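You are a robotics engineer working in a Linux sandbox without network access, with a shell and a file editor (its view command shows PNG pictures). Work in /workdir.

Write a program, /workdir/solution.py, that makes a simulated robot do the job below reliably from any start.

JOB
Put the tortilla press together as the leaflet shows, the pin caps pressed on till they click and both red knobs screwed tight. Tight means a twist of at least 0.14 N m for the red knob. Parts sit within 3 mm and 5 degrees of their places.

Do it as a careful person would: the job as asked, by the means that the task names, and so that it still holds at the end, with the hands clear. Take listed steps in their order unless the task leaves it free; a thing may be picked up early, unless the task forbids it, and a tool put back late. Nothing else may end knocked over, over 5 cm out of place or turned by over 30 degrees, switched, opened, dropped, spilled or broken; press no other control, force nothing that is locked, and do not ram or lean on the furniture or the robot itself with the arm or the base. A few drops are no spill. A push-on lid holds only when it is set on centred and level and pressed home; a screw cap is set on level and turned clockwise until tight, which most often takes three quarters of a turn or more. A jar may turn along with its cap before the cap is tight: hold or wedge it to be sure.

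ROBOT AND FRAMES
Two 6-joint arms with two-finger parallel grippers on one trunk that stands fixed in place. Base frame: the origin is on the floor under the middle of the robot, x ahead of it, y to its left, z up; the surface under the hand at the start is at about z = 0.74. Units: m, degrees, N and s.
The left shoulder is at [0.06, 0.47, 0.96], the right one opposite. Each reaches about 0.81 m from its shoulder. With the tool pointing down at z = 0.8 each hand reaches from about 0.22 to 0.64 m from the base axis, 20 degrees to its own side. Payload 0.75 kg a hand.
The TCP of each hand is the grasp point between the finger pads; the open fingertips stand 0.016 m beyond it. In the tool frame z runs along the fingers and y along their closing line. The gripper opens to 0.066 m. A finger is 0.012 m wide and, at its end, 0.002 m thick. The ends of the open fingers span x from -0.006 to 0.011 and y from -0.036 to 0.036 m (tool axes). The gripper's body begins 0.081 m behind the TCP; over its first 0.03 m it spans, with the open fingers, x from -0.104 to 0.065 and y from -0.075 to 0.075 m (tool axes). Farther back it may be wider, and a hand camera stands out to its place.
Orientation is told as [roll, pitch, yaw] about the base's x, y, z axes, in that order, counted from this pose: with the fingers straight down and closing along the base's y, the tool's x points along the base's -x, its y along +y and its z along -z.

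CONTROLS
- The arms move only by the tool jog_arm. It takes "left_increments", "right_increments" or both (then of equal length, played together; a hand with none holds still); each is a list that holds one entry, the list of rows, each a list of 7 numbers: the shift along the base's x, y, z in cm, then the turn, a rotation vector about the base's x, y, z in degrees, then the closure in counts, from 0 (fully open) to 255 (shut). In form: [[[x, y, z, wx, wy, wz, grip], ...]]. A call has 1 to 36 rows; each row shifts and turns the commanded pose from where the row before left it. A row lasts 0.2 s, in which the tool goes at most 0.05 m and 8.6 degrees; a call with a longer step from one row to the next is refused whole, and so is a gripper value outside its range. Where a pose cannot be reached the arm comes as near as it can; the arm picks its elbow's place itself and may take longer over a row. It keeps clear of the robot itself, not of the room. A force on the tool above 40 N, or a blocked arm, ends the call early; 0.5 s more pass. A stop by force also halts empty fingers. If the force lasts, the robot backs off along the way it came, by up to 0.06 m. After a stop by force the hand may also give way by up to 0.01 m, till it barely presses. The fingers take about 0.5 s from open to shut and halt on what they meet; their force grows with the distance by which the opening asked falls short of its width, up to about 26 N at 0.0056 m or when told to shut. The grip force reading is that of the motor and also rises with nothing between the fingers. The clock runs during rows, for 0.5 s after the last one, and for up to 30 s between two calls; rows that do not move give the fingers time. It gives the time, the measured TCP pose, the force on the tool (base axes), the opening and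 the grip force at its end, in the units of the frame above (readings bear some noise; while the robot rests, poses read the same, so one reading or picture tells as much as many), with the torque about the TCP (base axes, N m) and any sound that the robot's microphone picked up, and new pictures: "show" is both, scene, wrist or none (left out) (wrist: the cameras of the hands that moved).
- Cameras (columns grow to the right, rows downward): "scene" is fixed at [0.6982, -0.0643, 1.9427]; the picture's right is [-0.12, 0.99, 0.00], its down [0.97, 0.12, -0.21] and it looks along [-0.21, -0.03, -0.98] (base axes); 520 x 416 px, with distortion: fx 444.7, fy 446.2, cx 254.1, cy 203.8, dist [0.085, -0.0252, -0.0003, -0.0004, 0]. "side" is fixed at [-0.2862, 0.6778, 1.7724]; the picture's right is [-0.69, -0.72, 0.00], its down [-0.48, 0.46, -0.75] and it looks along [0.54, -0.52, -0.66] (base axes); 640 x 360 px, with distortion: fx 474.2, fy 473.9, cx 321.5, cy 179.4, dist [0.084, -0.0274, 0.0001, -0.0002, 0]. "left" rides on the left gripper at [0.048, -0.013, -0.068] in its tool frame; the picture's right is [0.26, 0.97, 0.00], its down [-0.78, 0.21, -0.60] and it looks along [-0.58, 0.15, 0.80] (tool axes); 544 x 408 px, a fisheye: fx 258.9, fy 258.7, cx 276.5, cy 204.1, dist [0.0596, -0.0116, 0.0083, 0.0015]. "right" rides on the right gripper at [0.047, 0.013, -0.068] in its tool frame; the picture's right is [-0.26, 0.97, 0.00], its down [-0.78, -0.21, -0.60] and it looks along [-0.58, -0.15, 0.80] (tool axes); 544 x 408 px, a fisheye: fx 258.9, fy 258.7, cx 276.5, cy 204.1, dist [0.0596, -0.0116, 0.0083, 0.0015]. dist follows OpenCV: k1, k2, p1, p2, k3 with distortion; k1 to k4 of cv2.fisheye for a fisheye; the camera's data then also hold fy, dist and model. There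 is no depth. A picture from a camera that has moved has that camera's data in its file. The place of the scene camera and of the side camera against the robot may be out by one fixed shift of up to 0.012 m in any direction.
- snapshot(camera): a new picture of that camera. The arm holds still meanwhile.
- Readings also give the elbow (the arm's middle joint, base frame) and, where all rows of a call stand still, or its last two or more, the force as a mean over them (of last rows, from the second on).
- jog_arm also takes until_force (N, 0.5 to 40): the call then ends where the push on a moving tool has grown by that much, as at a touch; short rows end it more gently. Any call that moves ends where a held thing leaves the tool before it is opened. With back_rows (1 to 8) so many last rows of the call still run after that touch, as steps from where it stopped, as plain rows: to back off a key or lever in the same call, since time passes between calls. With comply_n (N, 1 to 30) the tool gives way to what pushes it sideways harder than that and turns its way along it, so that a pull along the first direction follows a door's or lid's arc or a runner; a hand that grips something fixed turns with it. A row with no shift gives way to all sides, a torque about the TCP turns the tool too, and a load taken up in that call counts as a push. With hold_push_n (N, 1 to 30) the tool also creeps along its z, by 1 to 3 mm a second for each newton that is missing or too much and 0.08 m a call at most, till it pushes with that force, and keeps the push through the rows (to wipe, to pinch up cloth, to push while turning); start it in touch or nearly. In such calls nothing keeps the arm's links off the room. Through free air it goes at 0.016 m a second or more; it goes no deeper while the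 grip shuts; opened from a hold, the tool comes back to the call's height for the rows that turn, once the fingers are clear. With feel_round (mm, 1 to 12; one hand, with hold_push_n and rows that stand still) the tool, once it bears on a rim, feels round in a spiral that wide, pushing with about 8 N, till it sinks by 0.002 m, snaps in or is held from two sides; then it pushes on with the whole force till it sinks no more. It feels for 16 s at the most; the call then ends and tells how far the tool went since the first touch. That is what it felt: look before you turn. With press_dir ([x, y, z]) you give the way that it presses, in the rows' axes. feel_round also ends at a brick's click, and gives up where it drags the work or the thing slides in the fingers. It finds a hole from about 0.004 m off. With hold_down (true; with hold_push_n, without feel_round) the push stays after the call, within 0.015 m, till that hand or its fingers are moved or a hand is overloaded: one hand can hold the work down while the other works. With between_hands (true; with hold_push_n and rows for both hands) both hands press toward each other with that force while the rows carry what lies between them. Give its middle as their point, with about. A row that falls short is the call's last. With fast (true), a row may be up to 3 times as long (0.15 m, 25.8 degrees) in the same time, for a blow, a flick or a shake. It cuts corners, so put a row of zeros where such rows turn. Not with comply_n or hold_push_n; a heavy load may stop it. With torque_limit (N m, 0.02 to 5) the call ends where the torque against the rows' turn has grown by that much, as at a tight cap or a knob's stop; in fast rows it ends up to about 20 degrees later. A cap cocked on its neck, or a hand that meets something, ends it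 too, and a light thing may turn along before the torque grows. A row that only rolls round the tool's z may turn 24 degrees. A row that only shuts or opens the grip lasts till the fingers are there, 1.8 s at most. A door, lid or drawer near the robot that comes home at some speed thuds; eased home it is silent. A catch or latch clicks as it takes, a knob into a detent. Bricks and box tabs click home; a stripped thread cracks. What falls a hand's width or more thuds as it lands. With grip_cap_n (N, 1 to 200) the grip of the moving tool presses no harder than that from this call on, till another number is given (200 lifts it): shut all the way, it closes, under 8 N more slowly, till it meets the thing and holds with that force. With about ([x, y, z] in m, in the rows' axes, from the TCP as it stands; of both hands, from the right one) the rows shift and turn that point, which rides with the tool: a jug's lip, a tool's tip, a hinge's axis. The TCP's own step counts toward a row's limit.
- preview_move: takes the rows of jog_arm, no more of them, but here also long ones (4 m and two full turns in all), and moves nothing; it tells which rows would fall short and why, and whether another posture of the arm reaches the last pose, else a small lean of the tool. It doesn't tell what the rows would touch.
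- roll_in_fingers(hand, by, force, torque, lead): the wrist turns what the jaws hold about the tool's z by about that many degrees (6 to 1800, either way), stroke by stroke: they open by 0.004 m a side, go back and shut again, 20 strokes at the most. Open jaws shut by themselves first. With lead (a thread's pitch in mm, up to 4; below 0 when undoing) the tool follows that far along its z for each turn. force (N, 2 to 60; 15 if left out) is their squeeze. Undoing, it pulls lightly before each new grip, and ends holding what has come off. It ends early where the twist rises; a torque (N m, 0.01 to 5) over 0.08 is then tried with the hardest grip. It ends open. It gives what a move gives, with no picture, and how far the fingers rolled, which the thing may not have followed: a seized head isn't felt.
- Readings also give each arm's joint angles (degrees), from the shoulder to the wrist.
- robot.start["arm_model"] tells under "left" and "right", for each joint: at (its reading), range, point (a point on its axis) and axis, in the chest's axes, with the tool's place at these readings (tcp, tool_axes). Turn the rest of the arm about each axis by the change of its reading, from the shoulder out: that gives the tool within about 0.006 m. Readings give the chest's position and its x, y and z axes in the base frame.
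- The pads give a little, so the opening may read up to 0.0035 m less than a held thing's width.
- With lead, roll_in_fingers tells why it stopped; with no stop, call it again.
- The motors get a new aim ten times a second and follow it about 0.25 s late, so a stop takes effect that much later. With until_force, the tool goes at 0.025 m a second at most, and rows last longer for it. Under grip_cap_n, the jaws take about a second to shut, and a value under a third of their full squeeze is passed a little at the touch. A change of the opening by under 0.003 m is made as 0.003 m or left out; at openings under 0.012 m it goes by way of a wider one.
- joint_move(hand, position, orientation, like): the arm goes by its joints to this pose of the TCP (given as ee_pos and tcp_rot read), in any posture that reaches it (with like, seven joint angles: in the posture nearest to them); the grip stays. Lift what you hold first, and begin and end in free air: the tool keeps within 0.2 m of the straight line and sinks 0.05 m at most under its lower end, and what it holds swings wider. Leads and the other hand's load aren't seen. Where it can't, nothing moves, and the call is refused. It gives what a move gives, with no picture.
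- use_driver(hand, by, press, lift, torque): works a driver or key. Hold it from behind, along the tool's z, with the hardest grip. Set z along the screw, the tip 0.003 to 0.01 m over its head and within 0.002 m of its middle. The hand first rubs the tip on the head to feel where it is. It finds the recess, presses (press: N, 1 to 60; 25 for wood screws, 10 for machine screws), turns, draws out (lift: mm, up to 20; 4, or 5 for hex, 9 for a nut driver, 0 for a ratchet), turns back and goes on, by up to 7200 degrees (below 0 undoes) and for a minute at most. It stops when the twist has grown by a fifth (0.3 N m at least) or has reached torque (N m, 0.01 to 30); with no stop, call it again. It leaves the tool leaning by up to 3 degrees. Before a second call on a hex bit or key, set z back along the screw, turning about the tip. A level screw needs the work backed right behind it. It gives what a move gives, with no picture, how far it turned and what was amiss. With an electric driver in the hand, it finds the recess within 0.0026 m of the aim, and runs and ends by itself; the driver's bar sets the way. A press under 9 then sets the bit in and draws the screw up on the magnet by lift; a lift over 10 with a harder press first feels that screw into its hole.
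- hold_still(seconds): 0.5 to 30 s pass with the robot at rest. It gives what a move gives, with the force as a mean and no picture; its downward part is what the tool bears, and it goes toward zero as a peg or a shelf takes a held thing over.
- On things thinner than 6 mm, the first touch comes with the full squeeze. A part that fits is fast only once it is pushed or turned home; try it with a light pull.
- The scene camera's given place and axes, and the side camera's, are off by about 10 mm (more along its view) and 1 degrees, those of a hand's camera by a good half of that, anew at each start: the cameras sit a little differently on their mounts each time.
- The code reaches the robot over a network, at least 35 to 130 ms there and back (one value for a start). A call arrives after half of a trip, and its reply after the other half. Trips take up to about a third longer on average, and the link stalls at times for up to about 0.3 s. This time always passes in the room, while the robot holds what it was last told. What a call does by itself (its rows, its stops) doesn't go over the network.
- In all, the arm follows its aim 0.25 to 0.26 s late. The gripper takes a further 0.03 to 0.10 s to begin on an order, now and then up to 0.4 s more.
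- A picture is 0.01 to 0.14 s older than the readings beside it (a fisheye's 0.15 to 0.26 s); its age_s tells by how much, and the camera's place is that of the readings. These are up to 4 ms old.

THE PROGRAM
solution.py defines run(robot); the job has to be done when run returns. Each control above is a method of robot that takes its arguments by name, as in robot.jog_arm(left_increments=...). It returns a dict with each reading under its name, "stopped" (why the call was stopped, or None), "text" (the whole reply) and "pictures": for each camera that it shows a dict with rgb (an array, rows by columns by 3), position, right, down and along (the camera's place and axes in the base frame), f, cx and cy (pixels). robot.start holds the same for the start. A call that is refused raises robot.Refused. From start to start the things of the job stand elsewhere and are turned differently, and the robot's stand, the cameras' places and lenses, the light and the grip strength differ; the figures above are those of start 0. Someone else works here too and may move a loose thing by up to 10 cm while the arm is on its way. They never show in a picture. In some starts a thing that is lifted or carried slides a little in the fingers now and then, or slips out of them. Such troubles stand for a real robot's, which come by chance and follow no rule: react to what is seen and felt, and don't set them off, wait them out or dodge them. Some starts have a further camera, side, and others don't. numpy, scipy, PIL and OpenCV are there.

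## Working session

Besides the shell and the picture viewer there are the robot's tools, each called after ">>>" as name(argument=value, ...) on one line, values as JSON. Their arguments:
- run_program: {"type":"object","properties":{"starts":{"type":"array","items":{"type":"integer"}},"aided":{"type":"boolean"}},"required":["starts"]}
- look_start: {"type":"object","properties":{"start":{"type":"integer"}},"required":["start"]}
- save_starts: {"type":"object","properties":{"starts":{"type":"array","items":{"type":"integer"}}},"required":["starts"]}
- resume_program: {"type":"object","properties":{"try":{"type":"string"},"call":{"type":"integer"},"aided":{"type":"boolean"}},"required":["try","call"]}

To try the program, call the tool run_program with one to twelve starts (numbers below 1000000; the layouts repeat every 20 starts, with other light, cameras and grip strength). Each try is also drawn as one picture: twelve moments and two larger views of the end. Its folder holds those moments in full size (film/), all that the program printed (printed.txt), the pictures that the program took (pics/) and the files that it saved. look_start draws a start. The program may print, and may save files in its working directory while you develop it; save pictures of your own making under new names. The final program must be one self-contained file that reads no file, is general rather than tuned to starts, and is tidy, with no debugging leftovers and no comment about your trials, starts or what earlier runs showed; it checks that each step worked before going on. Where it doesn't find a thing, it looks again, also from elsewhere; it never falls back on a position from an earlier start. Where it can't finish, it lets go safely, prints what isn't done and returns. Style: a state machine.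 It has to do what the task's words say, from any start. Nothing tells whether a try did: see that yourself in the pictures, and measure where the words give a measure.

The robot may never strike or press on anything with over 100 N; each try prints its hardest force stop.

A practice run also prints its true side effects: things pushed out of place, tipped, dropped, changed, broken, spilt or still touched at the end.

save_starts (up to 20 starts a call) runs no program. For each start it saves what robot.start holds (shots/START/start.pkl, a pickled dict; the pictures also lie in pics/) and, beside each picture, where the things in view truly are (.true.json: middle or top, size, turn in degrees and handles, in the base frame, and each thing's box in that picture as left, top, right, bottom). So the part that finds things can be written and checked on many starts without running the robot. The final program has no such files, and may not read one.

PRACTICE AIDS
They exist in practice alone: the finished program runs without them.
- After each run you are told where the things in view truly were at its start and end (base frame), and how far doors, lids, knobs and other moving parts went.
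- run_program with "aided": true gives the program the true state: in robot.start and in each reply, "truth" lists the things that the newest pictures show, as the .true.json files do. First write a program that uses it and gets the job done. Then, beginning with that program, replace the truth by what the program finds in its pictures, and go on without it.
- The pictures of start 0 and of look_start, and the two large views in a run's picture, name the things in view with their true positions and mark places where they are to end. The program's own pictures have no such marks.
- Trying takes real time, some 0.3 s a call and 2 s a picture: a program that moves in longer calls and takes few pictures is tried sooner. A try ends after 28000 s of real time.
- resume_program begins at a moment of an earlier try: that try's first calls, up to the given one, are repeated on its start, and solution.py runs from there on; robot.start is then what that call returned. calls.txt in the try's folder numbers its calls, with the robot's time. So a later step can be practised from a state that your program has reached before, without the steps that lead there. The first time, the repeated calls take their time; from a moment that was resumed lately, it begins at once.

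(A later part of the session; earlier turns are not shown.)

```bash
cd /workdir && cat ev.sh; cat nt.sh; cat tr.sh; cat src/dev_log.py; W=130 ./tr.sh 024_start15 | head -80
```

```text
#!/bin/bash
# ev.sh run pattern from to
awk -v a=${3:-0} -v b=${4:-99999} '{n=substr($1,2)+0; if(n>=a&&n<=b)print}' /workdir/runs/$1/notes.txt | grep -E "$2" | sed -E 's/<run_path>.Trouble: //; s/np.int64//g; s/array//g; s/ +/ /g; s/\[ /[/g; s/^\[([0-9]+) [0-9]+\]/\1/; s/; the commanded.*one//; s/.run., //' | cut -c1-${W:-150}
#!/bin/bash
# nt.sh run from to [all]
awk -v a=$2 -v b=$3 '{n=substr($1,2)+0; if(n>=a&&n<=b)print}' /workdir/runs/$1/notes.txt | if [ -z "$4" ]; then grep -v "candidate\|look\|settled\|final\|STATE choose"; else grep -v "candidate\|final"; fi | sed 's/np.int64//g;s/array//g;s/  */ /g;s/\[ /[/g' | cut -c1-${W:-150}
#!/bin/bash
# tr.sh run : states and troubles
grep -h "TROUBLE\|STOPPED\|^\[[0-9 ]*\] left \|drag [0-9]\|gripped\|eased\|tight after\|missing\|Traceback" /workdir/runs/$1/notes.txt | sed 's/np.int64//g;s/array//g;s/  */ /g;s/\[ /[/g;s/<run_path>.Trouble: //;s/rot \[[^]]*\] lead \[[^]]*\]//g;s/force [0-9.]*//;s/; the commanded.*one//' | grep -v STOPPED | cut -c1-${W:-140}


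# ---- development only
import pickle, time, os, io, zlib, traceback, json
np.set_printoptions(precision=3, suppress=True, linewidth=220)
DEV = {"t": 0.0, "n": 0, "pic": 0, "notes": None}
def note(*a):
    if DEV["notes"] is None:
        DEV["notes"] = open("notes.txt", "a")
    print("[%d %.0f]" % (DEV["n"], DEV["t"]), *a, file=DEV["notes"], flush=True)
class Logged:
    def __init__(s, robot):
        s._r = robot; s.start = robot.start; s.Refused = robot.Refused; s.f = open("log.pkl", "wb"); s._put("start", {}, robot.start)
    def _put(s, name, k, d):
        e = {a: b for a, b in d.items() if a != "pictures"}
        DEV["t"] = d.get("time", DEV["t"])
        job = DEV.get("job")
        extra = {a.side: (a.aim, a.meant) for a in job.arms.values()} if job else None
        pickle.dump((name, k, e, extra, DEV["n"]), s.f); s.f.flush()
        if d.get("stopped"): note("STOPPED", d["stopped"])
        odd = [l for l in d.get("text", "").split("\n") if not l.startswith(("time:", "left", "right", "chest", "hardest", "stops so far"))]
        if odd and name != "snapshot" and name != "start": note("TEXT", odd)
    def __getattr__(s, name):
        def f(**k):
            d = getattr(s._r, name)(**k); DEV["n"] += 1; s._put(name, k, d); return d
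        return f
def _named():
    G = globals(); m = {}
    for k, v in G.items():
        if isinstance(v, (type, Shape)) and getattr(v, "__module__", None) == G.get("__name__"): m["g:" + k] = v
    for k, v in SHAPES.items(): m["s:" + k] = v
    return m
def dev_dumps(o):
    ids = {id(v): k for k, v in _named().items()}; b = io.BytesIO()
    class P(pickle.Pickler):
        def persistent_id(s, x):
            if isinstance(x, Logged): return "robot"
            if isinstance(x, Picture): return "none"
            return ids.get(id(x))
    P(b).dump(o); return b.getvalue()
def dev_loads(data, robot=None):
    m = _named(); m["robot"] = robot; m["none"] = None
    class U(pickle.Unpickler):
        def persistent_load(s, k): return m[k]
    return U(io.BytesIO(data)).load()
def dev_checkpoint(job, state):
    os.makedirs("ck", exist_ok=True); note("== STATE", state)
    open("ck/%04d.pkl" % DEV["n"], "wb").write(dev_dumps((job, state, DEV["t"], DEV["n"], DEV["pic"])))
def dev_trouble():
    note("TROUBLE", traceback.format_exc().strip().split("\n")[-1], [f.name for f in traceback.extract_tb(__import__("sys").exc_info()[2])])
def dev_before(world):
    return dev_dumps(world)
def dev_draw(pic, fits, sc=1.5):
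    im = cv2.resize((255 * (pic.raw[:, :, ::-1] / 255.) ** 0.7).astype(np.uint8), None, fx=sc, fy=sc, interpolation=cv2.INTER_CUBIC)
    for p, e in fits.items():
        uv = pic.project(apply(e.pose, e.points))
        for u, g, s in zip(uv, e.good, e.strong):
            c = ((0, 255, 0) if s else (255, 255, 0)) if g > 0.3 else ((0, 0, 255) if s else (255, 0, 255))
            cv2.circle(im, (int((u[0] + .5) * sc), int((u[1] + .5) * sc)), 1 if sc > 1.2 else 0, c, -1)
        c = uv.mean(0); cv2.putText(im, "%s %.2f s%.1f" % (p.kind, e.quality, e.surprise), (int(c[0] * sc) - 30, max(12, int(uv[:, 1].min() * sc) - 4)), 0, 0.4, (255, 255, 255) if e.taken else (0, 0, 255), 1)
    return im
def dev_overlay(world, pic, fits, before):
    os.makedirs("ov", exist_ok=True); DEV["pic"] += 1
    name = "ov/%04d_%s" % (DEV["n"], pic.camera)
    meta = dict(f=pic.focal[0], fy=pic.focal[1], cx=pic.centre[0], cy=pic.centre[1], dist=pic.dist, model="fisheye" if pic.fisheye else "x", rgb=cv2.imencode(".png", pic.raw, [cv2.IMWRITE_PNG_COMPRESSION, 1])[1])
    pickle.dump((zlib.compress(before, 1), pic.camera, meta), open(name + ".pkl", "wb"))
    note("look", pic.camera, " ".join("%s%s:%.2f/%.0f/%.1f" % ("" if e.taken else "!", p.kind, e.quality, e.support, e.surprise) for p, e in fits.items() if e.support >= 10 and (pic.camera != "scene" or not e.taken)))
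def dev_run(robot):
    robot = Logged(robot); state = "survey"
    if robot.start["time"] > 0:
        cands = [dev_loads(open("/workdir/runs/%s/ck/%04d.pkl" % (l.split()[0], int(l.split()[1])), "rb").read(), robot) for l in open("/workdir/resume.txt") if l.strip()]
        job, state, t, DEV["n"], DEV["pic"] = min(cands, key=lambda c: abs(c[2] - robot.start["time"]))
        note("resumed", t, robot.start["time"])
        old = job.world.state; job.world.set_state(job.world.read_state(robot.start))
        note("drift", [np.degrees(old[s][0] - job.world.state[s][0]) for s in SIDES])
    else:
        job = Job(robot)
    DEV["job"] = job
    try:
        if robot.start["time"] > 0 and os.path.exists("/workdir/resume.py"):
            env = dict(globals(), job=job, state=state, robot_time=robot.start["time"]); exec(open("/workdir/resume.py").read(), env); state = env["state"]
        job.run(state)
    except Exception:
        note(traceback.format_exc()); print(traceback.format_exc()[-700:])
    note("final", [(p.kind, p.pose()[:3, 3].round(4).tolist()) for p in job.world.parts if p.known])
def dev_pose(seat, part):
    R = seat.host.pose()[:3, :3]
    t = twist_to(seat.goal(part, 0.0), part.pose()).reshape(2, 3) @ R * [[1000], [57.3]]
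    return "at %s rot %s lead %s" % (t[0].round(1), t[1].round(1), (seat.offset(part, seat.lead) * 1000).round(1))
[18 46] drag 14.9 base right [-0.118 0. 0.026] [0.375 0. ] ['knob']
[25 63] gripped knob 32.2 
[39 103] drag 13.1 base right [-0.118 0. 0.026] [0.385 0. ] []
[47 120] gripped base 39.1 
[61 160] gripped short 28.8 
[94 209] left short at [-0.2 -0.1 0.2] 
[103 230] gripped short 28.8 
[124 273] gripped short 28.8 
[155 318] left short at [0.3 0.2 0.1] 
[164 341] gripped tall 28.8 
[184 382] gripped tall 28.8 
[213 427] left tall at [-0.3 0.1 0.3] 
[227 454] gripped tall 28.8 
[256 492] left tall at [-35.2 -0.5 -0. ] 
[267 514] gripped tall 28.8 
[287 540] left tall at [0.4 -0.1 0.1] 
[294 558] drag 44.8 plate right [-0.045 0. 0.034] [0.536 -0.463] []
[301 574] gripped plate 29.8 
[314 605] gripped plate 29.8 
[347 665] left plate at [-2.6 -2.4 0.2] 
[348 666] left plate at [-2.8 -2.6 0.3] 
[362 702] gripped plate 29.8 
[376 725] left plate at [0.8 -1.6 0.1] 
[377 726] left plate at [0.7 -1.5 0.2] 
[387 758] gripped pin 20.5 
[435 845] left pin at [0.3 -1.7 -0. ] 
[448 874] gripped cap 21.1 
[459 894] gripped pin 20.5 
[487 933] left cap at [2. -2. 0.1] 
[491 941] left pin at [0.3 -1.7 0. ] 
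[509 986] gripped lever 29.5 
[534 1031] left lever at [-3.3 0.8 0.2] 
[535 1032] left lever at [-3. 0.8 0.4] 
[547 1061] gripped lever 29.5 
[562 1084] left lever at [-0.7 0.6 0. ] 
[563 1085] left lever at [-0.5 0.4 0.3] 
[566 1097] TROUBLE no hand can get the pin ['run', 'plan', 'start_moving']
[567 1097] TROUBLE no hand can get the pin ['run', 'plan', 'start_moving']
[568 1097] TROUBLE no hand can get the pin ['run', 'plan', 'start_moving']
[569 1097] TROUBLE no hand can get the pin ['run', 'plan', 'start_moving']
[579 1113] gripped pin 20.5 
[599 1156] gripped pin 20.5 
[645 1225] left pin at [0.4 -2.2 0. ] 
[657 1253] gripped cap 21.1 
[667 1275] gripped pin 20.5 
[749 1384] TROUBLE the lever's cap won't click on ['run', 'fit', 'fit_cap']
[753 1390] left pin at [-2.1 -2. 0.1] 
[777 1444] gripped cap 21.1 
[786 1471] gripped pin 20.5 
[860 1573] TROUBLE the lever's cap won't click on ['run', 'fit', 'fit_cap']
[889 1640] gripped pin 20.5 
[919 1691] TROUBLE the lever's pin won't go through ['run', 'fit', 'fit_pin']
[947 1765] gripped tall 28.8 
[953 1774] left tall at [-0.2 0.1 0.3] 
[963 1795] gripped tall 28.8 
[966 1800] left tall at [-1.8 0. 0.4] 
[974 1819] gripped tall 28.8 
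[980 1827] left tall at [0.2 -0.1 0.3] 
[992 1849] gripped lever 29.8 
[1012 1878] left lever at [-0.5 0.7 0.1] 
[1013 1880] left lever at [-1.1 1.1 0.3] 
[1034 1935] missing ['pin']
[1067 2010] gripped pin 20.5 
[1104 2069] TROUBLE the lever's pin won't go through ['run', 'fit', 'fit_pin']
[1132 2139] gripped lever 29.5 
[1143 2158] left lever at [3.4 1.5 0.1] 
[1144 2160] left lever at [2.6 1.6 0.3] 
```

```bash
cd /workdir && W=170 ./nt.sh 024_start15 599 700 | head -90; cat runs/024_start15/printed.txt | tail -12; ls runs/024_start15
```

```text
[599 1156] gripped pin 20.5 force 33.3
[601 1162] == STATE fit
[601 1162] watch right 21.4
[603 1168] align pin 0 15.5 [-1.473 3.168 -14.376 0.551 -0.197 -0.709] []
[606 1172] align pin 1 1.0 [-0.471 -0.17 0.422 -0.411 0.128 0.192] []
[607 1173] align pin 0 6.9 [0.634 -4.112 -7.325 -0.67 0.016 0.159] []
[611 1177] align pin 1 0.7 [0.427 0.35 0.065 -0.198 -0.138 -0.118] []
[613 1180] feed 0.5 at [-0. -87.3 -0.6] rot [-0.2 -0.2 0.3] lead [-0.5 -87.3 -1. ] [374.035 9.085]
[615 1183] feed 0.5 at [-2.2 -82.1 0.2] rot [-0.2 -0.1 0.3] lead [-2.7 -82.1 -0. ] [374.032 9.092]
[617 1186] feed 0.5 at [-1.5 -81.8 -1. ] rot [-0.1 0.5 0.6] lead [-2.6 -81.8 -1.2] [374.674 7.561]
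[619 1189] feed 1.0 at [1.2 -76.4 0.2] rot [-0. -0.2 0.2] lead [1. -76.4 0.2] [374.424 7.023]
[621 1191] feed 1.0 at [1.5 -70.5 0.1] rot [0.1 -0.3 0.2] lead [1.1 -70.5 0.3] [374.291 6.863]
[623 1194] feed 1.0 at [1.4 -62.2 -0.1] rot [0.3 -0.1 -0.1] lead [1.5 -62.2 0.4] [374.394 6.867]
[625 1196] feed 1.0 at [1.5 -55.2 -0.4] rot [0.3 -0.1 -0.2] lead [1.8 -55.2 0.1] [374.392 6.744]
[627 1199] feed 1.0 at [1.4 -49.8 -0.1] rot [0.3 -0. 0.1] lead [1.2 -49.8 0.4] [374.807 6.277]
[629 1202] feed 1.0 at [0.7 -43.2 -0. ] rot [0.1 -0.1 -0.1] lead [0.8 -43.2 0.2] [375.014 6.418]
[631 1205] feed 1.0 at [0.7 -36.9 -0.3] rot [0.4 -0.1 0.1] lead [0.6 -36.9 0.5] [375.167 6.334]
[633 1208] feed 1.0 at [0.3 -30.6 -0.2] rot [0.3 0. 0.1] lead [0.2 -30.6 0.3] [375.371 6.31 ]
[635 1211] feed 1.0 at [0.7 -24.8 -0.4] rot [0.6 -0.1 0.1] lead [0.5 -24.8 0.6] [375.225 6.308]
[637 1213] feed 1.0 at [1.3 -16.7 0.2] rot [0.1 -0.2 0.3] lead [0.8 -16.7 0.3] [375.083 6.626]
[639 1216] feed 1.0 at [1.2 -9.5 0.2] rot [-0. -0. 0.3] lead [0.7 -9.5 0.2] [375.095 6.826]
[641 1218] shifted rest right 0.44 0.3 -> 0.77 1.7 [-3.555 3.586 6.785 -0.14 -0.495 0.168]
[641 1218] feed 1.0 at [1.2 -1.9 0.3] rot [0. -0. 0.3] lead [0.7 -1.9 0.3] [374.986 6.59 ]
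[645 1225] left pin at [0.4 -2.2 0. ] rot [0. -0. 0.1] lead [0.3 -2.2 0. ]
[645 1225] == STATE take_stock
[648 1234] == STATE plan
[648 1234] carry cap cost 5.4 direct 5.4 ((1), (5)) []
[648 1234] == STATE take
[657 1253] gripped cap 21.1 force 33.1
[659 1261] == STATE fit
[667 1275] gripped pin 20.5 force 32.1
[669 1277] feed 0.5 at [1. 0.7 0.4] rot [1.1 0.1 0.7] lead [-0. 0.7 2.2] [374.605 7.205]
[670 1278] align cap 0 23.9 [8.437 -11.953 -16.277 -1.05 -0.881 -1.934] []
[674 1283] align cap 1 1.9 [1.327 -0.03 0.656 0.297 -0.414 0.008] []
[675 1284] align cap 0 9.5 [-0.721 10.515 -8.374 0.392 -0.312 0.015] []
[681 1292] align cap 1 0.7 [-0.38 0.49 -0.262 -0.042 0.245 0.112] []
[683 1295] press 1.5 at [1. 12.1 -0.1] rot [-0.1 -0.2 -0.1] lead [0.9 12.1 -0. ] at [-0.3 1.1 1.5] rot [-0.1 -0.1 -0. ] lead [-0.3 1.1 1.3] [374.846 7.051]
[684 1297] press 3.0 at [-0.8 11.5 0.8] rot [-0.1 0.4 0.2] lead [-0.7 11.5 0.8] at [-1.4 0.8 0.6] rot [-0. -0. 0.3] lead [-1.9 0.8 0.6] [374.846 7.051]
[685 1298] press 4.5 at [-0.4 11.8 0.6] rot [-0. 0.1 0.2] lead [-0.4 11.8 0.6] at [-1.2 1.1 1. ] rot [-0.1 0.1 0.2] lead [-1.4 1.1 0.8] [374.846 7.051]
[686 1300] press 6.0 at [-0.2 11.8 0.4] rot [0. -0. -0.1] lead [-0.2 11.8 0.3] at [-1. 1. 1.1] rot [-0.1 0.1 0.1] lead [-1.2 1. 0.9] [374.846 7.051]
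[688 1303] shifted lever right 0.46 1.6 -> 0.78 2.4 [1.946 -1.104 -0.124 0.395 -0.1 -0.062]
[688 1303] press 7.5 at [0.2 12.5 1.5] rot [0.1 0.1 -0. ] lead [0.2 12.5 1.5] at [-1.1 1.1 0.8] rot [-0.1 0.3 -0. ] lead [-1. 1.1 0.5] [375.064 7.469]
[689 1305] press 4.9 at [-0. 12.9 0.1] rot [0.1 0.5 0.2] lead [0. 12.9 0.1] at [-0.9 1.5 0.4] rot [-0.1 0.1 0.2] lead [-1.2 1.5 0.3] [375.064 7.469]
[690 1306] press 2.2 at [0. 12.9 0.5] rot [-0. 0.2 0.2] lead [0. 12.9 0.5] at [-1.6 1.5 0.7] rot [0.1 0.2 0.1] lead [-1.7 1.5 0.8] [375.064 7.469]
[692 1309] press 0.0 at [1. 13.9 -0.1] rot [0.2 0. 0.1] lead [1. 13.9 -0.1] at [-0.9 1.3 0.4] rot [0.3 -0. -0.1] lead [-0.8 1.3 0.9] [375.117 7.31 ]
[694 1312] align cap 0 9.0 [2.618 -4.554 6.541 0.746 -0.242 0.125] []
[696 1314] align cap 1 3.6 [1.662 -1.254 -0.831 -1.546 -0.528 0. ] []
[698 1316] align cap 0 11.1 [-2.466 11.283 -10.229 0.216 -0.096 0.079] []
Setback: no hand can get the pin.
Setback: no hand can get the pin.
Setback: no hand can get the pin.
Setback: no hand can get the pin.
Setback: the lever's cap won't click on.
Setback: the lever's cap won't click on.
Setback: the lever's pin won't go through.
Setback: the lever's pin won't go through.
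Not done: lever, lever's pin, lever's cap, plate's knob, lever's knob.
calls.txt
ck
film
film.png
log.pkl
notes.txt
ov
pics
printed.txt
solution.py
```

```bash
cd /workdir && export OMP_NUM_THREADS=1 && cat ov.py; ls runs/024_start15/ov | awk -F_ '$1>=667 && $1<=700' | tr '\n' ' '; W=190 ./ev.sh 024_start15 "look|press 7.5|press 0.0" 667 750 | cut -c1-190 | head -50
```

```text
"""ov.py run cols scale n[l|r|s] ... : refit and draw"""
exec(open('/workdir/dev.py').read())
ims=[];VERB[0]=1
for f in ovfiles(sys.argv[1],sys.argv[4:]):
    W,pic=loadov(f);fits=W.observe(pic,sorted(W.parts[1:],key=lambda p:p.parent in W.hands.values()))
    im=dev_draw(pic,fits,float(sys.argv[3]));cv2.putText(im,os.path.basename(f)[:-4],(5,15),0,0.5,(0,255,255),1);ims.append(im)
tile(ims,int(sys.argv[2]))
0669_left.pkl 0670_left.pkl 0670_right.pkl 0674_left.pkl 0674_right.pkl 0675_left.pkl 0675_right.pkl 0681_left.pkl 0681_right.pkl 0688_left.pkl 0688_right.pkl 0692_left.pkl 0692_right.pkl 0694_left.pkl 0694_right.pkl 0696_left.pkl 0696_right.pkl 0698_left.pkl 0698_right.pkl 669 look left base:0.94/31/0.6 plate:0.99/47/1.7 lever:1.00/81/1.4 tall:0.65/19/0.2 tall:0.97/61/2.7 pin:0.98/57/1.0 cap:0.69/13/1.4
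670 look left base:0.98/33/1.0 plate:0.99/48/1.4 lever:1.00/82/0.9 tall:0.66/19/0.2 tall:0.97/63/1.4 pin:0.99/59/0.3 cap:0.88/12/0.4
670 look right base:0.96/67/1.0 plate:0.92/99/1.0 lever:0.74/148/3.3 tall:0.91/47/2.7 short:0.90/21/0.6 cap:1.00/21/1.1 cap:0.89/79/4.2
674 look left base:0.98/32/1.5 plate:0.95/47/1.2 lever:1.00/82/0.7 tall:0.91/19/0.2 tall:0.93/64/1.7 pin:0.98/56/0.1
674 look right base:0.95/82/2.3 plate:0.94/92/1.6 tall:0.86/61/2.9 short:1.00/17/0.7 cap:0.86/21/0.9 cap:0.76/81/1.5 !lever:0.47/91/1.4
675 look left base:0.98/32/1.3 plate:0.97/48/1.3 lever:1.00/81/0.6 tall:0.91/19/0.1 tall:0.95/62/1.6 pin:0.99/58/0.2
675 look right base:0.94/83/1.3 plate:0.96/91/1.4 tall:0.91/69/2.8 short:0.97/17/0.5 cap:0.86/21/0.6 cap:0.83/81/1.0 !lever:0.49/91/1.7
681 look left base:0.99/32/1.1 plate:0.98/47/1.3 lever:1.00/82/0.6 tall:0.85/19/0.6 tall:0.91/62/1.3 pin:0.99/57/0.1
681 look right base:0.95/75/1.3 plate:0.95/88/1.6 tall:0.93/68/2.8 short:0.97/17/1.1 cap:0.93/15/0.6 cap:0.90/80/0.9 lever:0.55/98/2.3
688 look left base:0.97/31/0.6 plate:0.93/44/2.1 lever:1.00/82/1.1 tall:0.88/17/2.0 tall:0.95/67/1.6 pin:0.99/59/0.7
688 look right base:0.87/60/1.0 plate:0.98/87/1.5 tall:0.88/61/2.6 short:0.96/16/0.9 cap:1.00/19/0.6 cap:0.94/81/0.8 lever:0.78/112/2.4
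688 press 7.5 at [0.2 12.5 1.5] rot [0.1 0.1 -0. ] lead [0.2 12.5 1.5] at [-1.1 1.1 0.8] rot [-0.1 0.3 -0. ] lead [-1. 1.1 0.5] [375.064 7.469]
692 look left base:0.96/29/0.6 plate:0.92/42/2.3 lever:1.00/82/0.7 tall:0.65/17/1.6 tall:0.93/66/2.3 pin:0.99/56/0.3
692 look right base:0.95/55/1.0 plate:0.98/86/1.2 lever:0.77/105/2.2 tall:0.95/62/2.2 short:0.95/14/0.7 cap:0.94/17/0.4 cap:0.92/80/0.7
692 press 0.0 at [1. 13.9 -0.1] rot [0.2 0. 0.1] lead [1. 13.9 -0.1] at [-0.9 1.3 0.4] rot [0.3 -0. -0.1] lead [-0.8 1.3 0.9] [375.117 7.31 ]
694 look left base:0.98/32/1.5 plate:0.91/42/1.2 lever:1.00/80/0.4 tall:0.76/17/1.1 tall:0.95/63/1.3 pin:0.99/59/0.3
694 look right base:0.96/78/1.2 plate:0.93/73/1.1 lever:0.97/106/1.4 tall:0.91/57/2.0 short:0.92/17/1.1 cap:0.94/17/0.5 cap:0.81/79/0.6
696 look left base:0.96/31/1.6 plate:0.90/40/1.1 lever:1.00/80/0.4 tall:0.99/17/0.8 tall:0.94/64/1.2 pin:0.99/59/0.4
696 look right base:0.93/79/1.2 plate:0.97/91/0.9 lever:0.67/104/2.0 tall:0.94/62/1.6 short:0.99/18/0.4 cap:0.95/21/0.3 cap:0.91/79/1.5
698 look left base:0.97/31/1.6 plate:0.91/42/0.9 lever:1.00/81/0.3 tall:1.00/17/0.7 tall:0.97/67/1.1 pin:0.99/59/0.3
698 look right base:0.94/86/0.9 plate:0.97/94/1.0 lever:0.73/98/1.9 tall:0.97/64/1.9 short:0.96/18/0.7 cap:0.86/21/0.3 cap:0.87/80/0.4
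704 look left base:0.98/32/1.4 plate:0.89/42/1.1 lever:1.00/80/0.3 !tall:0.53/17/0.8 tall:0.96/68/2.0 pin:0.98/58/0.3
704 look right base:0.93/70/1.3 plate:0.95/87/1.2 lever:0.74/98/1.9 tall:1.00/63/1.9 short:0.89/15/0.5 cap:0.93/15/0.3 cap:0.82/80/0.4
711 look left base:0.98/32/0.6 plate:0.97/50/1.8 lever:1.00/81/1.0 tall:0.66/15/1.2 pin:0.98/56/0.5 tall:0.97/67/1.9
711 look right base:0.72/65/1.0 plate:0.93/93/1.4 lever:0.73/113/2.1 short:0.99/15/0.8 cap:1.00/15/0.4 cap:0.88/80/0.3 tall:1.00/60/2.2
711 press 7.5 at [-2.5 12.1 2.4] rot [0.2 0.7 -0.1] lead [-2.5 12.1 2.3] at [-2.8 0.1 1.2] rot [-0.2 0.5 0.2] lead [-3.1 0.1 0.9] [374.604 7.425]
715 look left base:0.97/33/0.4 plate:0.89/42/1.8 lever:1.00/81/0.8 tall:0.74/20/1.5 tall:0.94/65/2.4 pin:0.98/56/0.4
715 look right base:0.94/54/1.2 plate:0.95/86/1.2 tall:0.98/68/2.3 short:0.91/16/0.9 cap:0.94/16/0.3 cap:0.87/80/0.3 !lever:0.53/91/1.4
715 press 0.0 at [1.5 14.6 -1. ] rot [0.4 -0.6 0.1] lead [1.5 14.6 -1.1] at [-1.8 0.2 0.1] rot [0.1 -0. 0.2] lead [-2.1 0.2 0.2] [374.516 7.569]
717 look left base:0.93/30/0.9 plate:0.88/41/1.3 lever:1.00/80/0.6 tall:0.71/18/0.5 tall:0.95/66/0.9 pin:0.98/56/0.5
717 look right base:0.95/75/0.5 plate:0.95/65/1.2 lever:0.99/96/4.1 tall:0.93/74/1.7 short:0.94/15/0.7 cap:0.93/14/0.5 cap:0.78/80/0.5
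719 look left base:0.93/31/0.9 plate:0.92/43/1.1 lever:1.00/80/0.6 tall:0.98/18/0.5 tall:0.95/66/0.9 pin:0.98/56/0.4
719 look right base:0.96/82/0.9 plate:0.94/68/1.0 lever:0.93/105/3.5 tall:0.95/72/1.2 short:0.98/18/1.3 cap:0.89/21/0.4 cap:0.88/79/1.8
720 look left base:0.97/31/1.0 plate:0.92/44/1.0 lever:1.00/80/0.5 tall:0.98/19/0.6 tall:0.95/65/0.9 pin:0.98/56/0.5
720 look right base:0.96/83/0.9 plate:0.95/71/1.4 lever:0.94/104/2.3 tall:0.95/72/0.9 short:0.99/17/1.1 cap:0.86/21/0.4 cap:0.89/81/0.4
726 look left base:0.98/32/0.8 plate:0.92/42/1.2 lever:1.00/80/0.5 tall:0.60/19/0.2 tall:0.93/64/0.9 pin:0.98/56/0.5
726 look right base:0.96/70/1.0 plate:0.94/70/1.5 lever:0.88/86/3.0 tall:0.96/72/1.3 short:0.97/14/0.3 cap:0.93/13/0.3 cap:0.86/79/0.4
732 look left base:0.94/32/1.0 plate:0.92/44/0.9 lever:1.00/80/0.5 tall:0.57/19/0.2 tall:0.99/66/0.7 pin:0.98/57/0.4
732 look right base:0.96/53/0.5 plate:0.95/91/1.6 lever:0.95/103/2.6 tall:0.93/72/0.8 short:0.89/14/0.6 cap:0.94/14/0.6 cap:0.84/80/0.3
744 look left base:0.97/33/0.3 plate:0.93/43/1.6 lever:1.00/79/0.6 tall:0.66/20/0.6 tall:0.89/63/0.5 pin:0.98/56/0.4
744 look right base:0.96/48/0.9 plate:0.99/77/1.3 lever:0.77/116/3.4 tall:0.97/58/1.9 short:0.93/14/0.2 cap:0.86/14/0.6 cap:0.91/80/0.2
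744 press 7.5 at [-0.2 10.4 -0. ] rot [0.7 0.4 0.1] lead [-0.2 10.4 -0.1] at [-1.5 -0.8 0.4] rot [-0.3 0.2 0.5] lead [-2.4 -0.8 -0.1] [374.75 7.325]
748 look left base:0.96/31/0.5 plate:0.89/42/1.7 lever:1.00/79/0.5 tall:0.74/19/0.5 tall:0.85/63/1.0 pin:0.98/55/0.5
748 look right base:0.96/46/0.8 plate:0.99/67/1.5 tall:1.00/66/0.9 short:0.83/13/0.5 cap:0.94/14/0.4 cap:0.78/78/0.3 lever:0.63/104/2.3
748 press 0.0 at [1.7 11.5 -3.9] rot [0.3 -0.2 0. ] lead [1.7 11.5 -3.9] at [-1.3 -1.4 0. ] rot [0.2 0. 0.4] lead [-2. -1.4 0.4] [374.621 7.349]
```

```bash
cd /workdir && export OMP_NUM_THREADS=1 && python3 ov.py 024_start15 2 1.5 675r 681r 688r 688l | tail -3
```

```text
shifted lever right 0.46 1.6 -> 0.78 2.4 [ 1.95 -1.1  -0.12  0.39 -0.1  -0.06]
```

View /workdir/v/a.png

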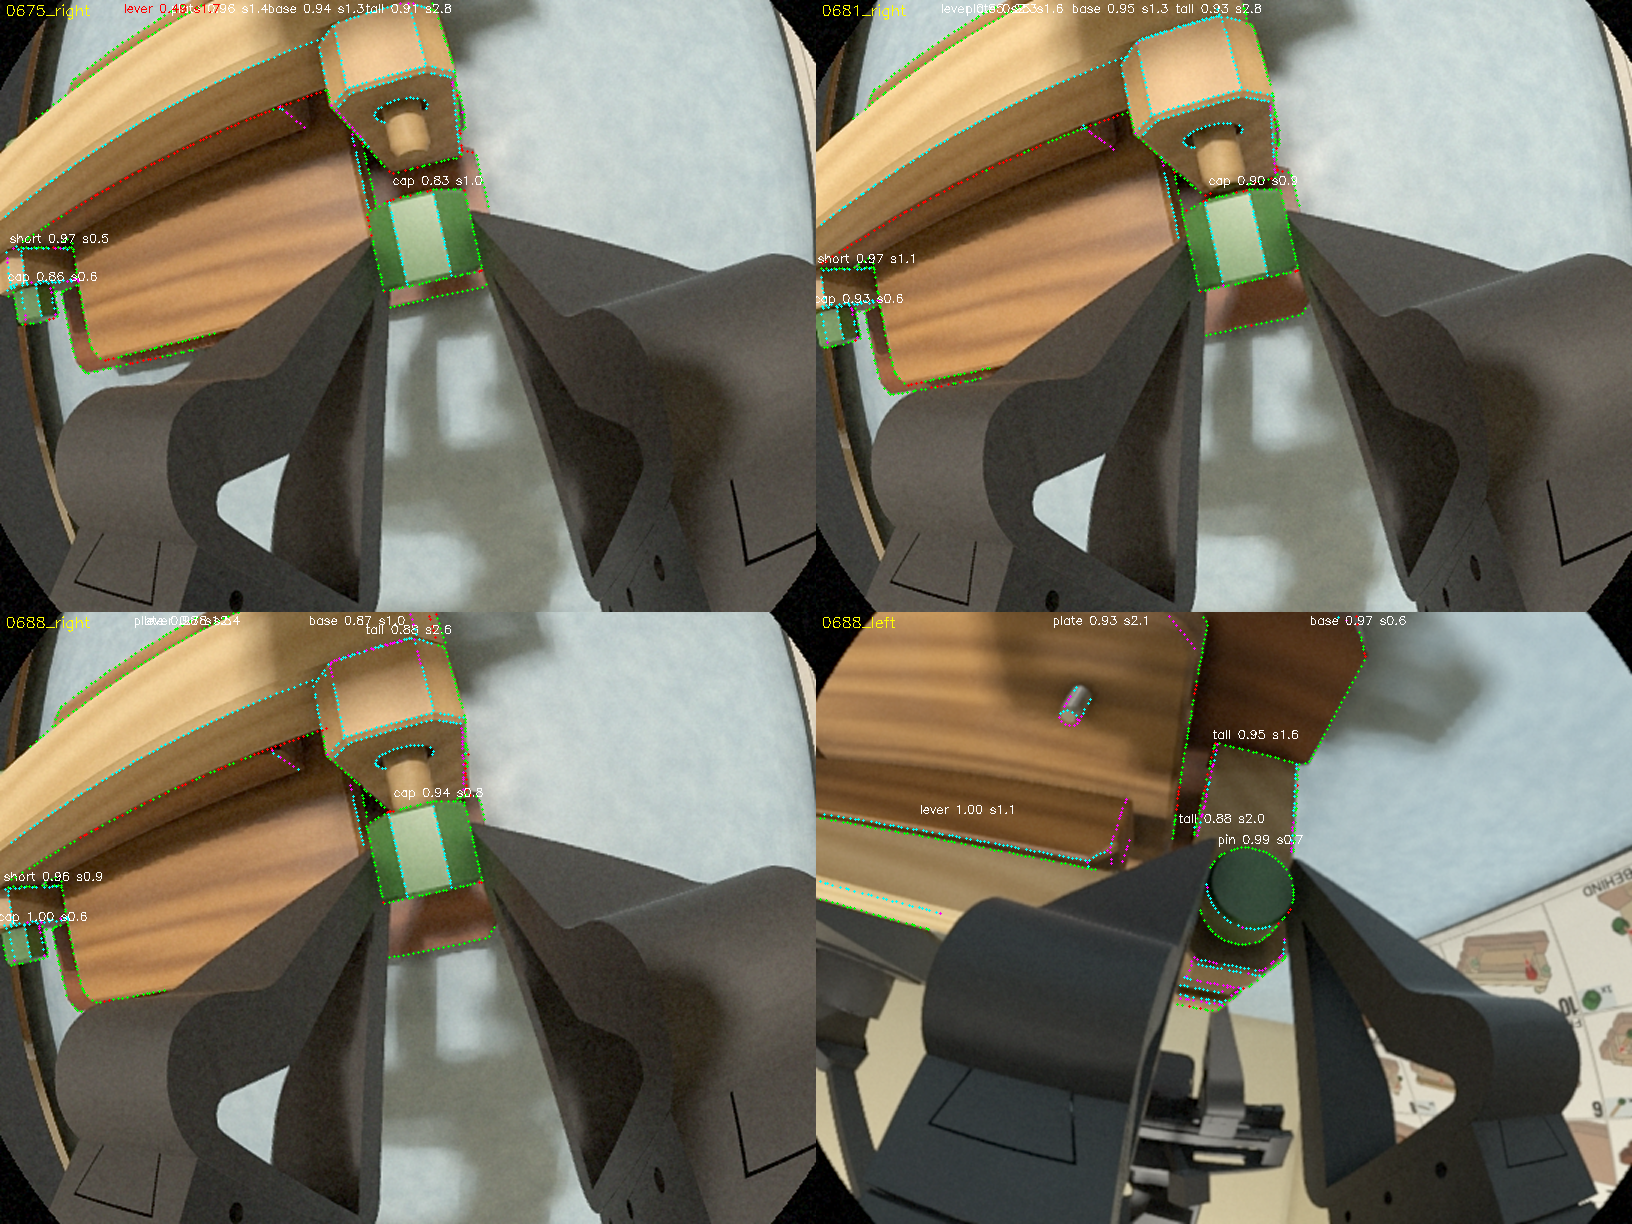

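```bash
cd /workdir && export OMP_NUM_THREADS=1 && sed -n '/^SLOT_X/,/^ROOM/p' src/b_shapes.py | cut -c1-200 | head -90; for r in 6 7 10 11 12 13 14 15 16 17 19; do echo "-- $r"; W=120 ./ev.sh 024_start$r "left lever at|examined lever at|down at" | grep -B1 "lever" | grep -v "^--" | sed 's/rot.*lead/ lead/' | tr '\n' ';' | cut -c1-700; echo; done
```

```text
SLOT_X, SLOT_Y, BASE_TOP = 109.7, 26.5, 32.0
PLATE_STUD, LEVER_STUD = np.array([-55.5, -58, 16]), np.array([120, 0, 26])


def base_shape():
    pieces, inner = [], 94.7
    for low, high, half, flare in ((0, 12, 10.6, 2), (12, BASE_TOP, 6.5, 3)):
        pieces.append(block((-inner, -90, low), (inner, 90, high)))
        a, b = SLOT_Y - half, SLOT_Y + half
        tongue = [(inner, a), (124, a), (130, a - flare), (inner, -a), (124, -a), (130, flare - a)]
        cheek = [(inner, b), (124, b), (130, b + flare), (130, 81.5), (121.5, 90), (inner, 90)]
        pieces += [prism(np.array(tongue) * (sx, 1), low, high) for sx in (1, -1)]
        pieces += [prism(np.array(cheek) * s, low, high) for s in itertools.product((1, -1), repeat=2)]
    boxes = [((-inner, -90, 0), (inner, 90, BASE_TOP))]
    boxes += [((-130, a, 0), (130, b, BASE_TOP)) for a, b in ((-90, -33), (-20, 20), (33, 90))]
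    return Shape([(v, WOOD) for v in pieces], "base", boxes=boxes, step=2, skin=220)


def bores(x, z, half_width):
    return [(np.array([x, s * half_width, z]), s * Y, 7.0, WOOD) for s in (1, -1)]


def stud(at):
    return lathe([(0, 2.7), (12, 2.7)], 2, at, 12), OTHER


def upright_shape(height):
    pieces = [board(outline(-15, 15, 0, 11), 10), board(outline(-15, 15, 11, 33), 6),
              board(outline(-15, 15, 33, height, above=6), 10)]
    return Shape([(v, WOOD) for v in pieces], "pale", bores(0, height - 18, 10), skin=140,
                 boxes=[((-15, -10, 0), (15, 10, height))])


def plate_shape():
    slab = prism(outline(-85, 85, -85, 85, 8, 8), 0, 16)
    rib = prism([(-68, 16), (85, 16), (85, 46), (-62, 46), (-68, 40)], -15, 15, 1)
    tongue = prism([(85, 18.5), (119, 18.5), (125, 24.5), (125, 40), (119, 46), (85, 46)], -15, 15, 1)
    return Shape([(slab, WOOD), (rib, WOOD), (tongue, WOOD), stud(PLATE_STUD)], "plate", bores(110, 32, 15),
                 boxes=[(v.min(0), v.max(0)) for v in (slab, rib, tongue, stud(PLATE_STUD)[0])], step=1.5, skin=260)


OCTAGON = 11 / math.cos(math.pi / 8)
KNOB_PROFILE = [(0, 10), (19.8, 16.7), (29.8, 15.4), (36, 10.3)]
SHAPES = {
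    "leaflet": Shape([(prism([(-97, 0), (55, 265), (97, 0)], -210, 210, 1), PAPER)], "paper", step=4, skin=200),
    "base": base_shape(),
    "plate": plate_shape(),
    "lever": Shape([(prism(outline(-140.5, 140.5, 0, 26, 6, 6), -15, 15, 1), WOOD), stud(LEVER_STUD)], "pale",
                   bores(-126, 13, 15), step=1.5, skin=200),
    "rest": Shape([(block((-37.5, -55, 0), (37.5, 55, 16)), WOOD)], "rest", step=2,
                  boxes=[((-37.5, -55, 0), (37.5, 55, 22))]),
    "tall": upright_shape(110),
    "short": upright_shape(82),
    "pin": Shape([(lathe([(-6, 11), (6, 11)], 0), GREEN), (lathe([(6, 5), (90.5, 5), (93, 3)], 0), WOOD)], "pale"),
    "cap": Shape([(lathe([(-9, OCTAGON), (9, OCTAGON)], 0, sides=8), GREEN)], "green",
                 [(np.array([-9, 0, 0]), -X, 7.0, GREEN)], step=0.7, skin=70),
    "knob": Shape([(lathe(KNOB_PROFILE, 2), RED)], "red", skin=70, rounded=True),
}

FINGER = [np.vstack([block((-0.5, 0.3, 18.5), (7.5, 2.7, 19)), block((-20, 4, -33), (19.5, 22.5, -32.5)),
                     block((-26, 7, -55), (18, 27, -49))]),
          lathe([(7, 10.5), (27, 10.5)], 1, (17.5, 0, -50.5), 12), block((-23, 7, -81), (20, 27, -55))]
FINGERS = [Shape([(v * (1, side, 1), OTHER) for v in FINGER]) for side in (1, -1)]
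PALM = Shape([(block(*span), OTHER) for span in (
    ((-22, -76, -102), (20, 76, -76)), ((-40, -28, -225), (25, 28, -100)), ((-106, -30, -138), (-40, 30, -93)),
    ((20, -26, -95), (65, 26, -68)))])
LINK = Shape([(block((-30, -30, -25), (30, 30, 325)), OTHER)])
STAND = Shape([(block((-400, -700, 690), (177, 700, 833)), OTHER)])
SHELF = Shape([(block((630, 220, 1190), (930, 800, 1330)), OTHER)])
ROOM = [(STAND, np.eye(4)), (SHELF, np.eye(4))]
-- 6
635 down at [-0.4 -0.2 1.1]  lead [-0.4 0.4 1.4];639 left lever at [1.6 0.2 -0. ]  lead [1.6 0.8 -0. ];640 left lever at [0.2 0. 0.7]  lead [0.2 0.6 0.6];1010 down at [-0.4 0.8 4.3]  lead [-0.4 0.8 4.3];1173 examined lever at [-0.8 -0.6 1.4]  lead [-0.8 0.1 1.6];

-- 7
533 down at [0.5 -0.1 -0.1]  lead [0.6 0.6 0.8];537 left lever at [2.4 0. 0. ]  lead [2.4 0.3 -0. ];538 left lever at [1.8 -0. 0.2]  lead [1.8 0.2 0.2];945 down at [0. 1. 4.8]  lead [0. 1. 4.8];1120 examined lever at [1.3 0.5 1.2]  lead [1.3 0.2 1.4];

-- 10
926 down at [-0.8 0.2 3.1]  lead [-0.7 -0. 3.6];930 left lever at [-3.1 2.7 0.1]  lead [-3.1 2.3 0.1];931 left lever at [-3. 2.7 0.3]  lead [-3. 2.4 0.2];964 down at [-0.1 -0.7 2.4]  lead [-0. -1.6 3.1];968 left lever at [2.8 -1.5 0.2]  lead [2.8 -3. 0.2];969 left lever at [2.2 -1.3 0.6]  lead [2.2 -2.6 0.6];990 down at [-0.2 0.9 0.9]  lead [-0.2 0.9 1.1];994 left lever at [-5.2 -0.4 0.2]  lead [-5.2 0.1 0.3];995 left lever at [-4.4 -0.3 0.7]  lead [-4.4 0.3 0.9];1020 down at [0.2 0.5 0.7]  lead [0.2 0.6 0.6];1024 left lever at [1.5 0.1 0.1]  lead [1.5 -0.3 0.1];1025 left lever at [3. 0.3 0.2]  lead [3. 0. 0.2];1046 down at [0.3 0.6 1.2]  lead [0.3 0.6 1.1];1050 left lever at [3.1 0.5 0.1]  

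-- 11
497 down at [-0.2 -0.3 1.3]  lead [-0.2 0. 1.6];501 left lever at [-1. 0.7 -0. ]  lead [-1. 1. -0.];502 left lever at [0.4 0.6 -0. ]  lead [0.4 1.1 -0. ];836 down at [0.3 1.6 4.4]  lead [0.3 1.6 4.4];999 examined lever at [-0.4 0.2 1.3]  lead [-0.4 1. 1.4];

-- 12
455 down at [0.3 -0.3 0.9]  lead [0.3 -0.1 1.2];459 left lever at [1.7 0.9 0.1]  lead [1.7 1.1 0. ];460 left lever at [0.4 0.9 0.5]  lead [0.4 1.1 0.5];808 down at [-0.7 1. 4.5]  lead [-0.7 1. 4.5];975 examined lever at [0.1 0.7 0.8]  lead [0.1 1.2 0.9];

-- 13
588 down at [-0.2 0.5 2.6]  lead [-0.2 0.9 3. ];592 left lever at [3.2 2.7 0.3]  lead [3.2 1.8 0.2];593 left lever at [4.4 2.6 0.5]  lead [4.4 1.9 0.4];614 down at [1.6 -1. 0.1]  lead [1.5 -0.8 -0.1];618 left lever at [0.3 -1.5 -0. ]  lead [0.3 -1.2 -0. ];619 left lever at [-0.2 -1.4 -0. ]  lead [-0.2 -1.2 -0. ];961 down at [1.3 -0.1 5.9]  lead [1.3 -0.1 5.9];1126 examined lever at [-0.2 1.5 1.4]  lead [-0.2 2.6 1.8];1163 examined lever at [-1.4 -3.2 1.3]  lead [-1.4 -3. 1.5];1228 examined lever at [1.3 2.3 0.9]  lead [1.4 0.8 1.2];

-- 14
599 down at [-0.4 0.4 1. ]  lead [-0.3 0.5 1.3];603 left lever at [0.2 1.2 0.1]  lead [0.2 1.3 0. ];604 left lever at [-0.9 1.3 0.4]  lead [-1. 1.4 0.3];974 down at [0.8 0.4 4.6]  lead [0.8 0.4 4.6];1140 examined lever at [0.8 -0.7 1.3]  lead [0.7 -0.3 1.1];

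-- 15
530 down at [-0.2 0. 1.6]  lead [-0.1 -0.4 2.1];534 left lever at [-3.3 0.8 0.2]  lead [-3.3 -0.2 0.2];535 left lever at [-3. 0.8 0.4]  lead [-3. -0.3 0.5];558 down at [-0.7 -0.3 0.7]  lead [-0.7 -0.5 0.9];562 left lever at [-0.7 0.6 0. ]  lead [-0.7 -0.3 0. ];563 left lever at [-0.5 0.4 0.3]  lead [-0.5 -0.5 0.3];936 examined lever at [-5.3 -2.1 0.8]  lead [-5.3 1.1 1.2];1008 down at [-0.5 -0.4 2.5]  lead [-0.5 -0.6 2.6];1012 left lever at [-0.5 0.7 0.1]  lead [-0.5 0.4 0.1];1013 left lever at [-1.1 1.1 0.3]  lead [-1.1 0.8 0.3];1121 examined lever at [2.9 1.8 0.7]  lead [3. 1.7 1. ];1139 down at [1.5 0.6 1.2]  lead [1.4 0.9 0.7];1143 left lever at [3.4 1.5 0.1]  lead [3.4 1.9 0.1];1144 lef

-- 16
499 down at [-1.2 0. 2.2]  lead [-1. 0.8 3.6];503 left lever at [-1.8 2.6 -0. ]  lead [-1.8 2.8 -0. ];504 left lever at [-1.4 2.5 -0. ]  lead [-1.4 3.1 -0.1];523 down at [-0.1 0.9 3.6]  lead [-0. 0.6 4.4];527 left lever at [-2.5 0.2 0.2]  lead [-2.5 -0.3 0.2];528 left lever at [-1.5 0.3 0.7]  lead [-1.5 -0.3 0.8];848 down at [1.1 -0.2 4.3]  lead [1.1 -0.2 4.3];1016 examined lever at [0.2 -0.7 1.6]  lead [0.3 0.2 1.8];

-- 17
498 down at [-0.1 0.4 2.7]  lead [-0.1 0.2 2.9];502 left lever at [-3.2 0.5 0.1]  lead [-3.2 1.1 0.2];503 left lever at [-2.4 0.4 0.7]  lead [-2.4 1.1 0.7];528 down at [0.4 -0.3 3.1]  lead [0.4 -0.6 3.4];532 left lever at [-2.3 -0.8 0.3]  lead [-2.2 -1.1 0.3];533 left lever at [-2.8 -0.4 0.9]  lead [-2.8 -1. 0.8];555 down at [0.4 -0.7 1.2]  lead [0.4 -1.1 1.1];559 left lever at [2.7 -1.1 0.2]  lead [2.7 -1. 0.1];560 left lever at [2.8 -1. 0.4]  lead [2.8 -0.9 0.3];577 down at [-0.8 -0.8 2. ]  lead [-0.8 -0.3 2.2];581 left lever at [-1.7 -1.5 0.3]  lead [-1.7 -1.2 0.3];582 left lever at [-1.7 -1.3 0.6]  lead [-1.7 -1.3 0.5];600 down at [-0.4 -0.3 2. ]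  lead [-0.4 0.2 1.9];604 left lever at [-

-- 19
540 down at [0.4 0.3 0.8]  lead [0.5 0.6 1.1];544 left lever at [2. 0.8 0.1]  lead [2. 1.4 0.1];545 left lever at [1.1 0.9 0.4]  lead [1.1 1.5 0.3];561 down at [0.5 0.7 0.8]  lead [0.4 1.2 0.2];565 left lever at [-2.5 0.7 0.1]  lead [-2.5 1.8 0.1];566 left lever at [-1.9 0.7 0.3]  lead [-1.9 1.6 0.4];586 down at [-1.3 0.7 0.7]  lead [-1.3 1.1 1.2];590 left lever at [-1.1 0.5 0.1]  lead [-1.1 1.1 0.1];591 left lever at [-1.2 0.6 0.3]  lead [-1.2 1.2 0.3];922 down at [0.1 -0.7 4.5]  lead [0.1 -0.7 4.5];1097 examined lever at [0.7 -0.3 1.5]  lead [0.7 0.1 1.3];
```

```bash
cd /workdir && export OMP_NUM_THREADS=1 && W=200 ./nt.sh 024_start17 478 503 all | grep -v "settled\|STATE" | cut -c1-200; ls runs/024_start17/ov | awk -F_ '$1>=490 && $1<=504' | tr '\n' ' '
```

```text
[479 927] gripped lever 29.4 force 23.8
[481 936] watch right 18.8
[483 944] look left base:1.00/19/0.6 plate:0.96/105/2.5 rest:0.65/37/0.9 pin:0.89/25/0.5 cap:0.88/17/0.9 lever:0.88/178/1.6
[483 944] look right base:0.84/73/1.3 plate:0.98/97/2.8 tall:1.00/40/0.7 tall:0.94/60/0.7 pin:0.85/33/0.6 knob:1.00/26/0.9 cap:0.95/16/1.4 lever:0.80/131/3.7 rest:0.61/50/0.8
[483 944] align lever 0 15.5 [2.258 1.228 -13.356 -2.718 -0.27 0.01 ] []
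[485 946] look left base:0.96/24/0.4 plate:0.95/110/1.7 pin:0.87/26/0.6 cap:0.76/17/0.9 lever:0.89/182/0.9 rest:0.64/36/0.5
[485 946] look right base:0.84/72/1.3 plate:0.91/60/2.5 tall:0.97/40/0.8 tall:0.96/50/0.5 pin:0.84/32/0.9 knob:1.00/26/0.5 cap:1.00/16/1.0 lever:0.92/111/1.1 rest:0.64/49/0.6
[485 946] align lever 1 1.4 [-1.144 0.301 0.394 -0.036 -0.043 -0.253] []
[486 947] look left base:0.96/24/0.8 plate:0.93/110/1.3 pin:0.86/25/0.1 cap:0.71/17/0.4 lever:0.90/181/0.7 rest:0.65/36/0.4
[486 947] look right base:0.85/74/1.4 plate:0.93/62/2.2 tall:0.97/40/0.4 tall:0.94/49/0.3 pin:0.82/33/0.7 knob:1.00/26/0.4 cap:1.00/16/1.0 lever:0.94/112/1.0 rest:0.56/50/0.7
[486 947] align lever 0 6.0 [-1.044 0.206 -16.319 0.016 -0.019 -0.249] []
[489 951] look left base:0.96/26/0.4 plate:0.92/116/1.9 tall:1.00/12/0.5 tall:1.00/13/0.3 pin:0.91/23/0.2 cap:0.71/17/0.6 lever:0.88/168/0.8 rest:0.68/29/0.2
[489 951] look right base:0.85/69/1.8 plate:0.91/54/1.6 tall:0.95/42/0.3 tall:0.93/40/0.5 pin:0.82/33/0.7 knob:1.00/26/0.2 cap:0.95/16/0.8 lever:0.83/104/2.2 rest:0.62/50/0.7
[489 951] align lever 1 0.6 [0.187 -0.088 0.984 0.151 -0.064 0.047] []
[491 954] look left base:0.96/26/1.2 plate:0.92/119/0.9 tall:1.00/19/0.2 pin:0.96/22/0.3 cap:0.67/12/0.8 lever:0.89/133/0.5 rest:0.65/27/0.1
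[491 954] look right base:0.85/72/1.0 plate:0.91/53/2.5 tall:0.97/32/0.4 tall:0.95/38/0.2 pin:0.85/33/0.5 knob:1.00/26/0.5 cap:0.94/16/0.7 lever:0.94/95/1.0 rest:0.61/50/0.6
[491 954] gate at [-0.3 0.5 27. ] rot [-0. 0.2 -0.1] lead [-0.2 0.6 27.4]
[493 957] look left base:0.96/25/0.6 plate:0.90/128/1.4 tall:1.00/26/0.4 pin:0.93/14/0.1 lever:0.87/128/0.3 rest:0.55/27/0.1
[493 957] look right base:0.85/72/1.5 plate:0.89/52/2.0 tall:1.00/27/0.4 tall:0.94/48/0.2 pin:0.85/33/0.8 knob:0.97/26/0.3 cap:0.95/16/0.6 lever:0.95/82/0.8 rest:0.65/50/0.6
[493 957] lower at [0.2 0.5 14.1] rot [-0.1 0. -0.1] lead [0.2 0.7 14.1]
[494 958] look left base:0.96/25/0.5 plate:0.93/127/1.2 tall:1.00/26/0.4 pin:0.93/15/0.1 lever:0.87/128/0.2 !rest:0.54/26/0.2
[494 958] look right base:0.86/72/1.4 plate:0.86/54/1.8 tall:1.00/28/0.4 tall:0.98/50/0.2 pin:0.85/33/0.7 knob:1.00/26/0.3 cap:0.95/16/0.5 lever:1.00/82/0.8 rest:0.65/50/0.6
[494 958] align lever 0 3.6 [0.259 0.424 -9.853 -0.087 0.006 0.094] []
[496 961] look left base:1.00/23/0.5 plate:0.90/130/1.4 tall:0.97/32/0.5 pin:0.92/12/0.2 lever:0.95/125/0.5 rest:0.61/26/0.3
[496 961] look right base:0.86/74/1.5 plate:0.84/53/1.6 rest:0.65/50/0.5 tall:1.00/26/0.5 tall:0.95/51/0.7 pin:0.82/33/0.9 knob:1.00/26/0.3 cap:0.95/16/0.3 lever:0.99/80/0.8
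[496 961] align lever 1 0.7 [0.121 0.343 -0.254 0.106 0.104 0.092] []
[497 962] down at [-0.1 0.4 2.8] rot [0.1 0.1 0.1] lead [-0.1 0.3 3. ]
[498 964] down at [-0.1 0.4 2.7] rot [0.1 0.1 0.1] lead [-0.1 0.2 2.9]
[502 970] look left base:1.00/36/0.7 plate:0.89/145/1.8 lever:0.70/152/2.0 rest:0.66/31/0.4 tall:0.98/33/1.2 tall:0.97/36/0.5 pin:0.95/19/0.3 cap:0.76/17/0.9
[502 970] left lever at [-3.2 0.5 0.1] rot [-0. 0. -0.2] lead [-3.2 1.1 0.2]
[503 971] look left base:1.00/37/0.6 plate:0.89/146/1.5 lever:0.66/150/0.7 rest:0.66/32/0.4 tall:0.98/34/1.0 tall:1.00/36/0.4 pin:0.95/19/0.4 cap:0.71/17/0.7
[503 971] look right base:0.86/71/1.3 plate:0.98/87/1.8 lever:1.00/83/2.7 tall:1.00/27/1.6 tall:0.91/52/1.0 pin:0.85/33/0.7 knob:1.00/26/0.2 cap:1.00/16/0.6 rest:0.65/50/0.5
[503 971] left lever at [-2.4 0.4 0.7] rot [0. 0. -0.3] lead [-2.4 1.1 0.7]
0491_left.pkl 0491_right.pkl 0493_left.pkl 0493_right.pkl 0494_left.pkl 0494_right.pkl 0496_left.pkl 0496_right.pkl 0502_left.pkl 0503_left.pkl 0503_right.pkl 
```

```bash
cd /workdir && export OMP_NUM_THREADS=1 && python3 ov.py 024_start17 2 1.5 496l 496r 503l 503r | tail -3
```

```text
(no output)
```

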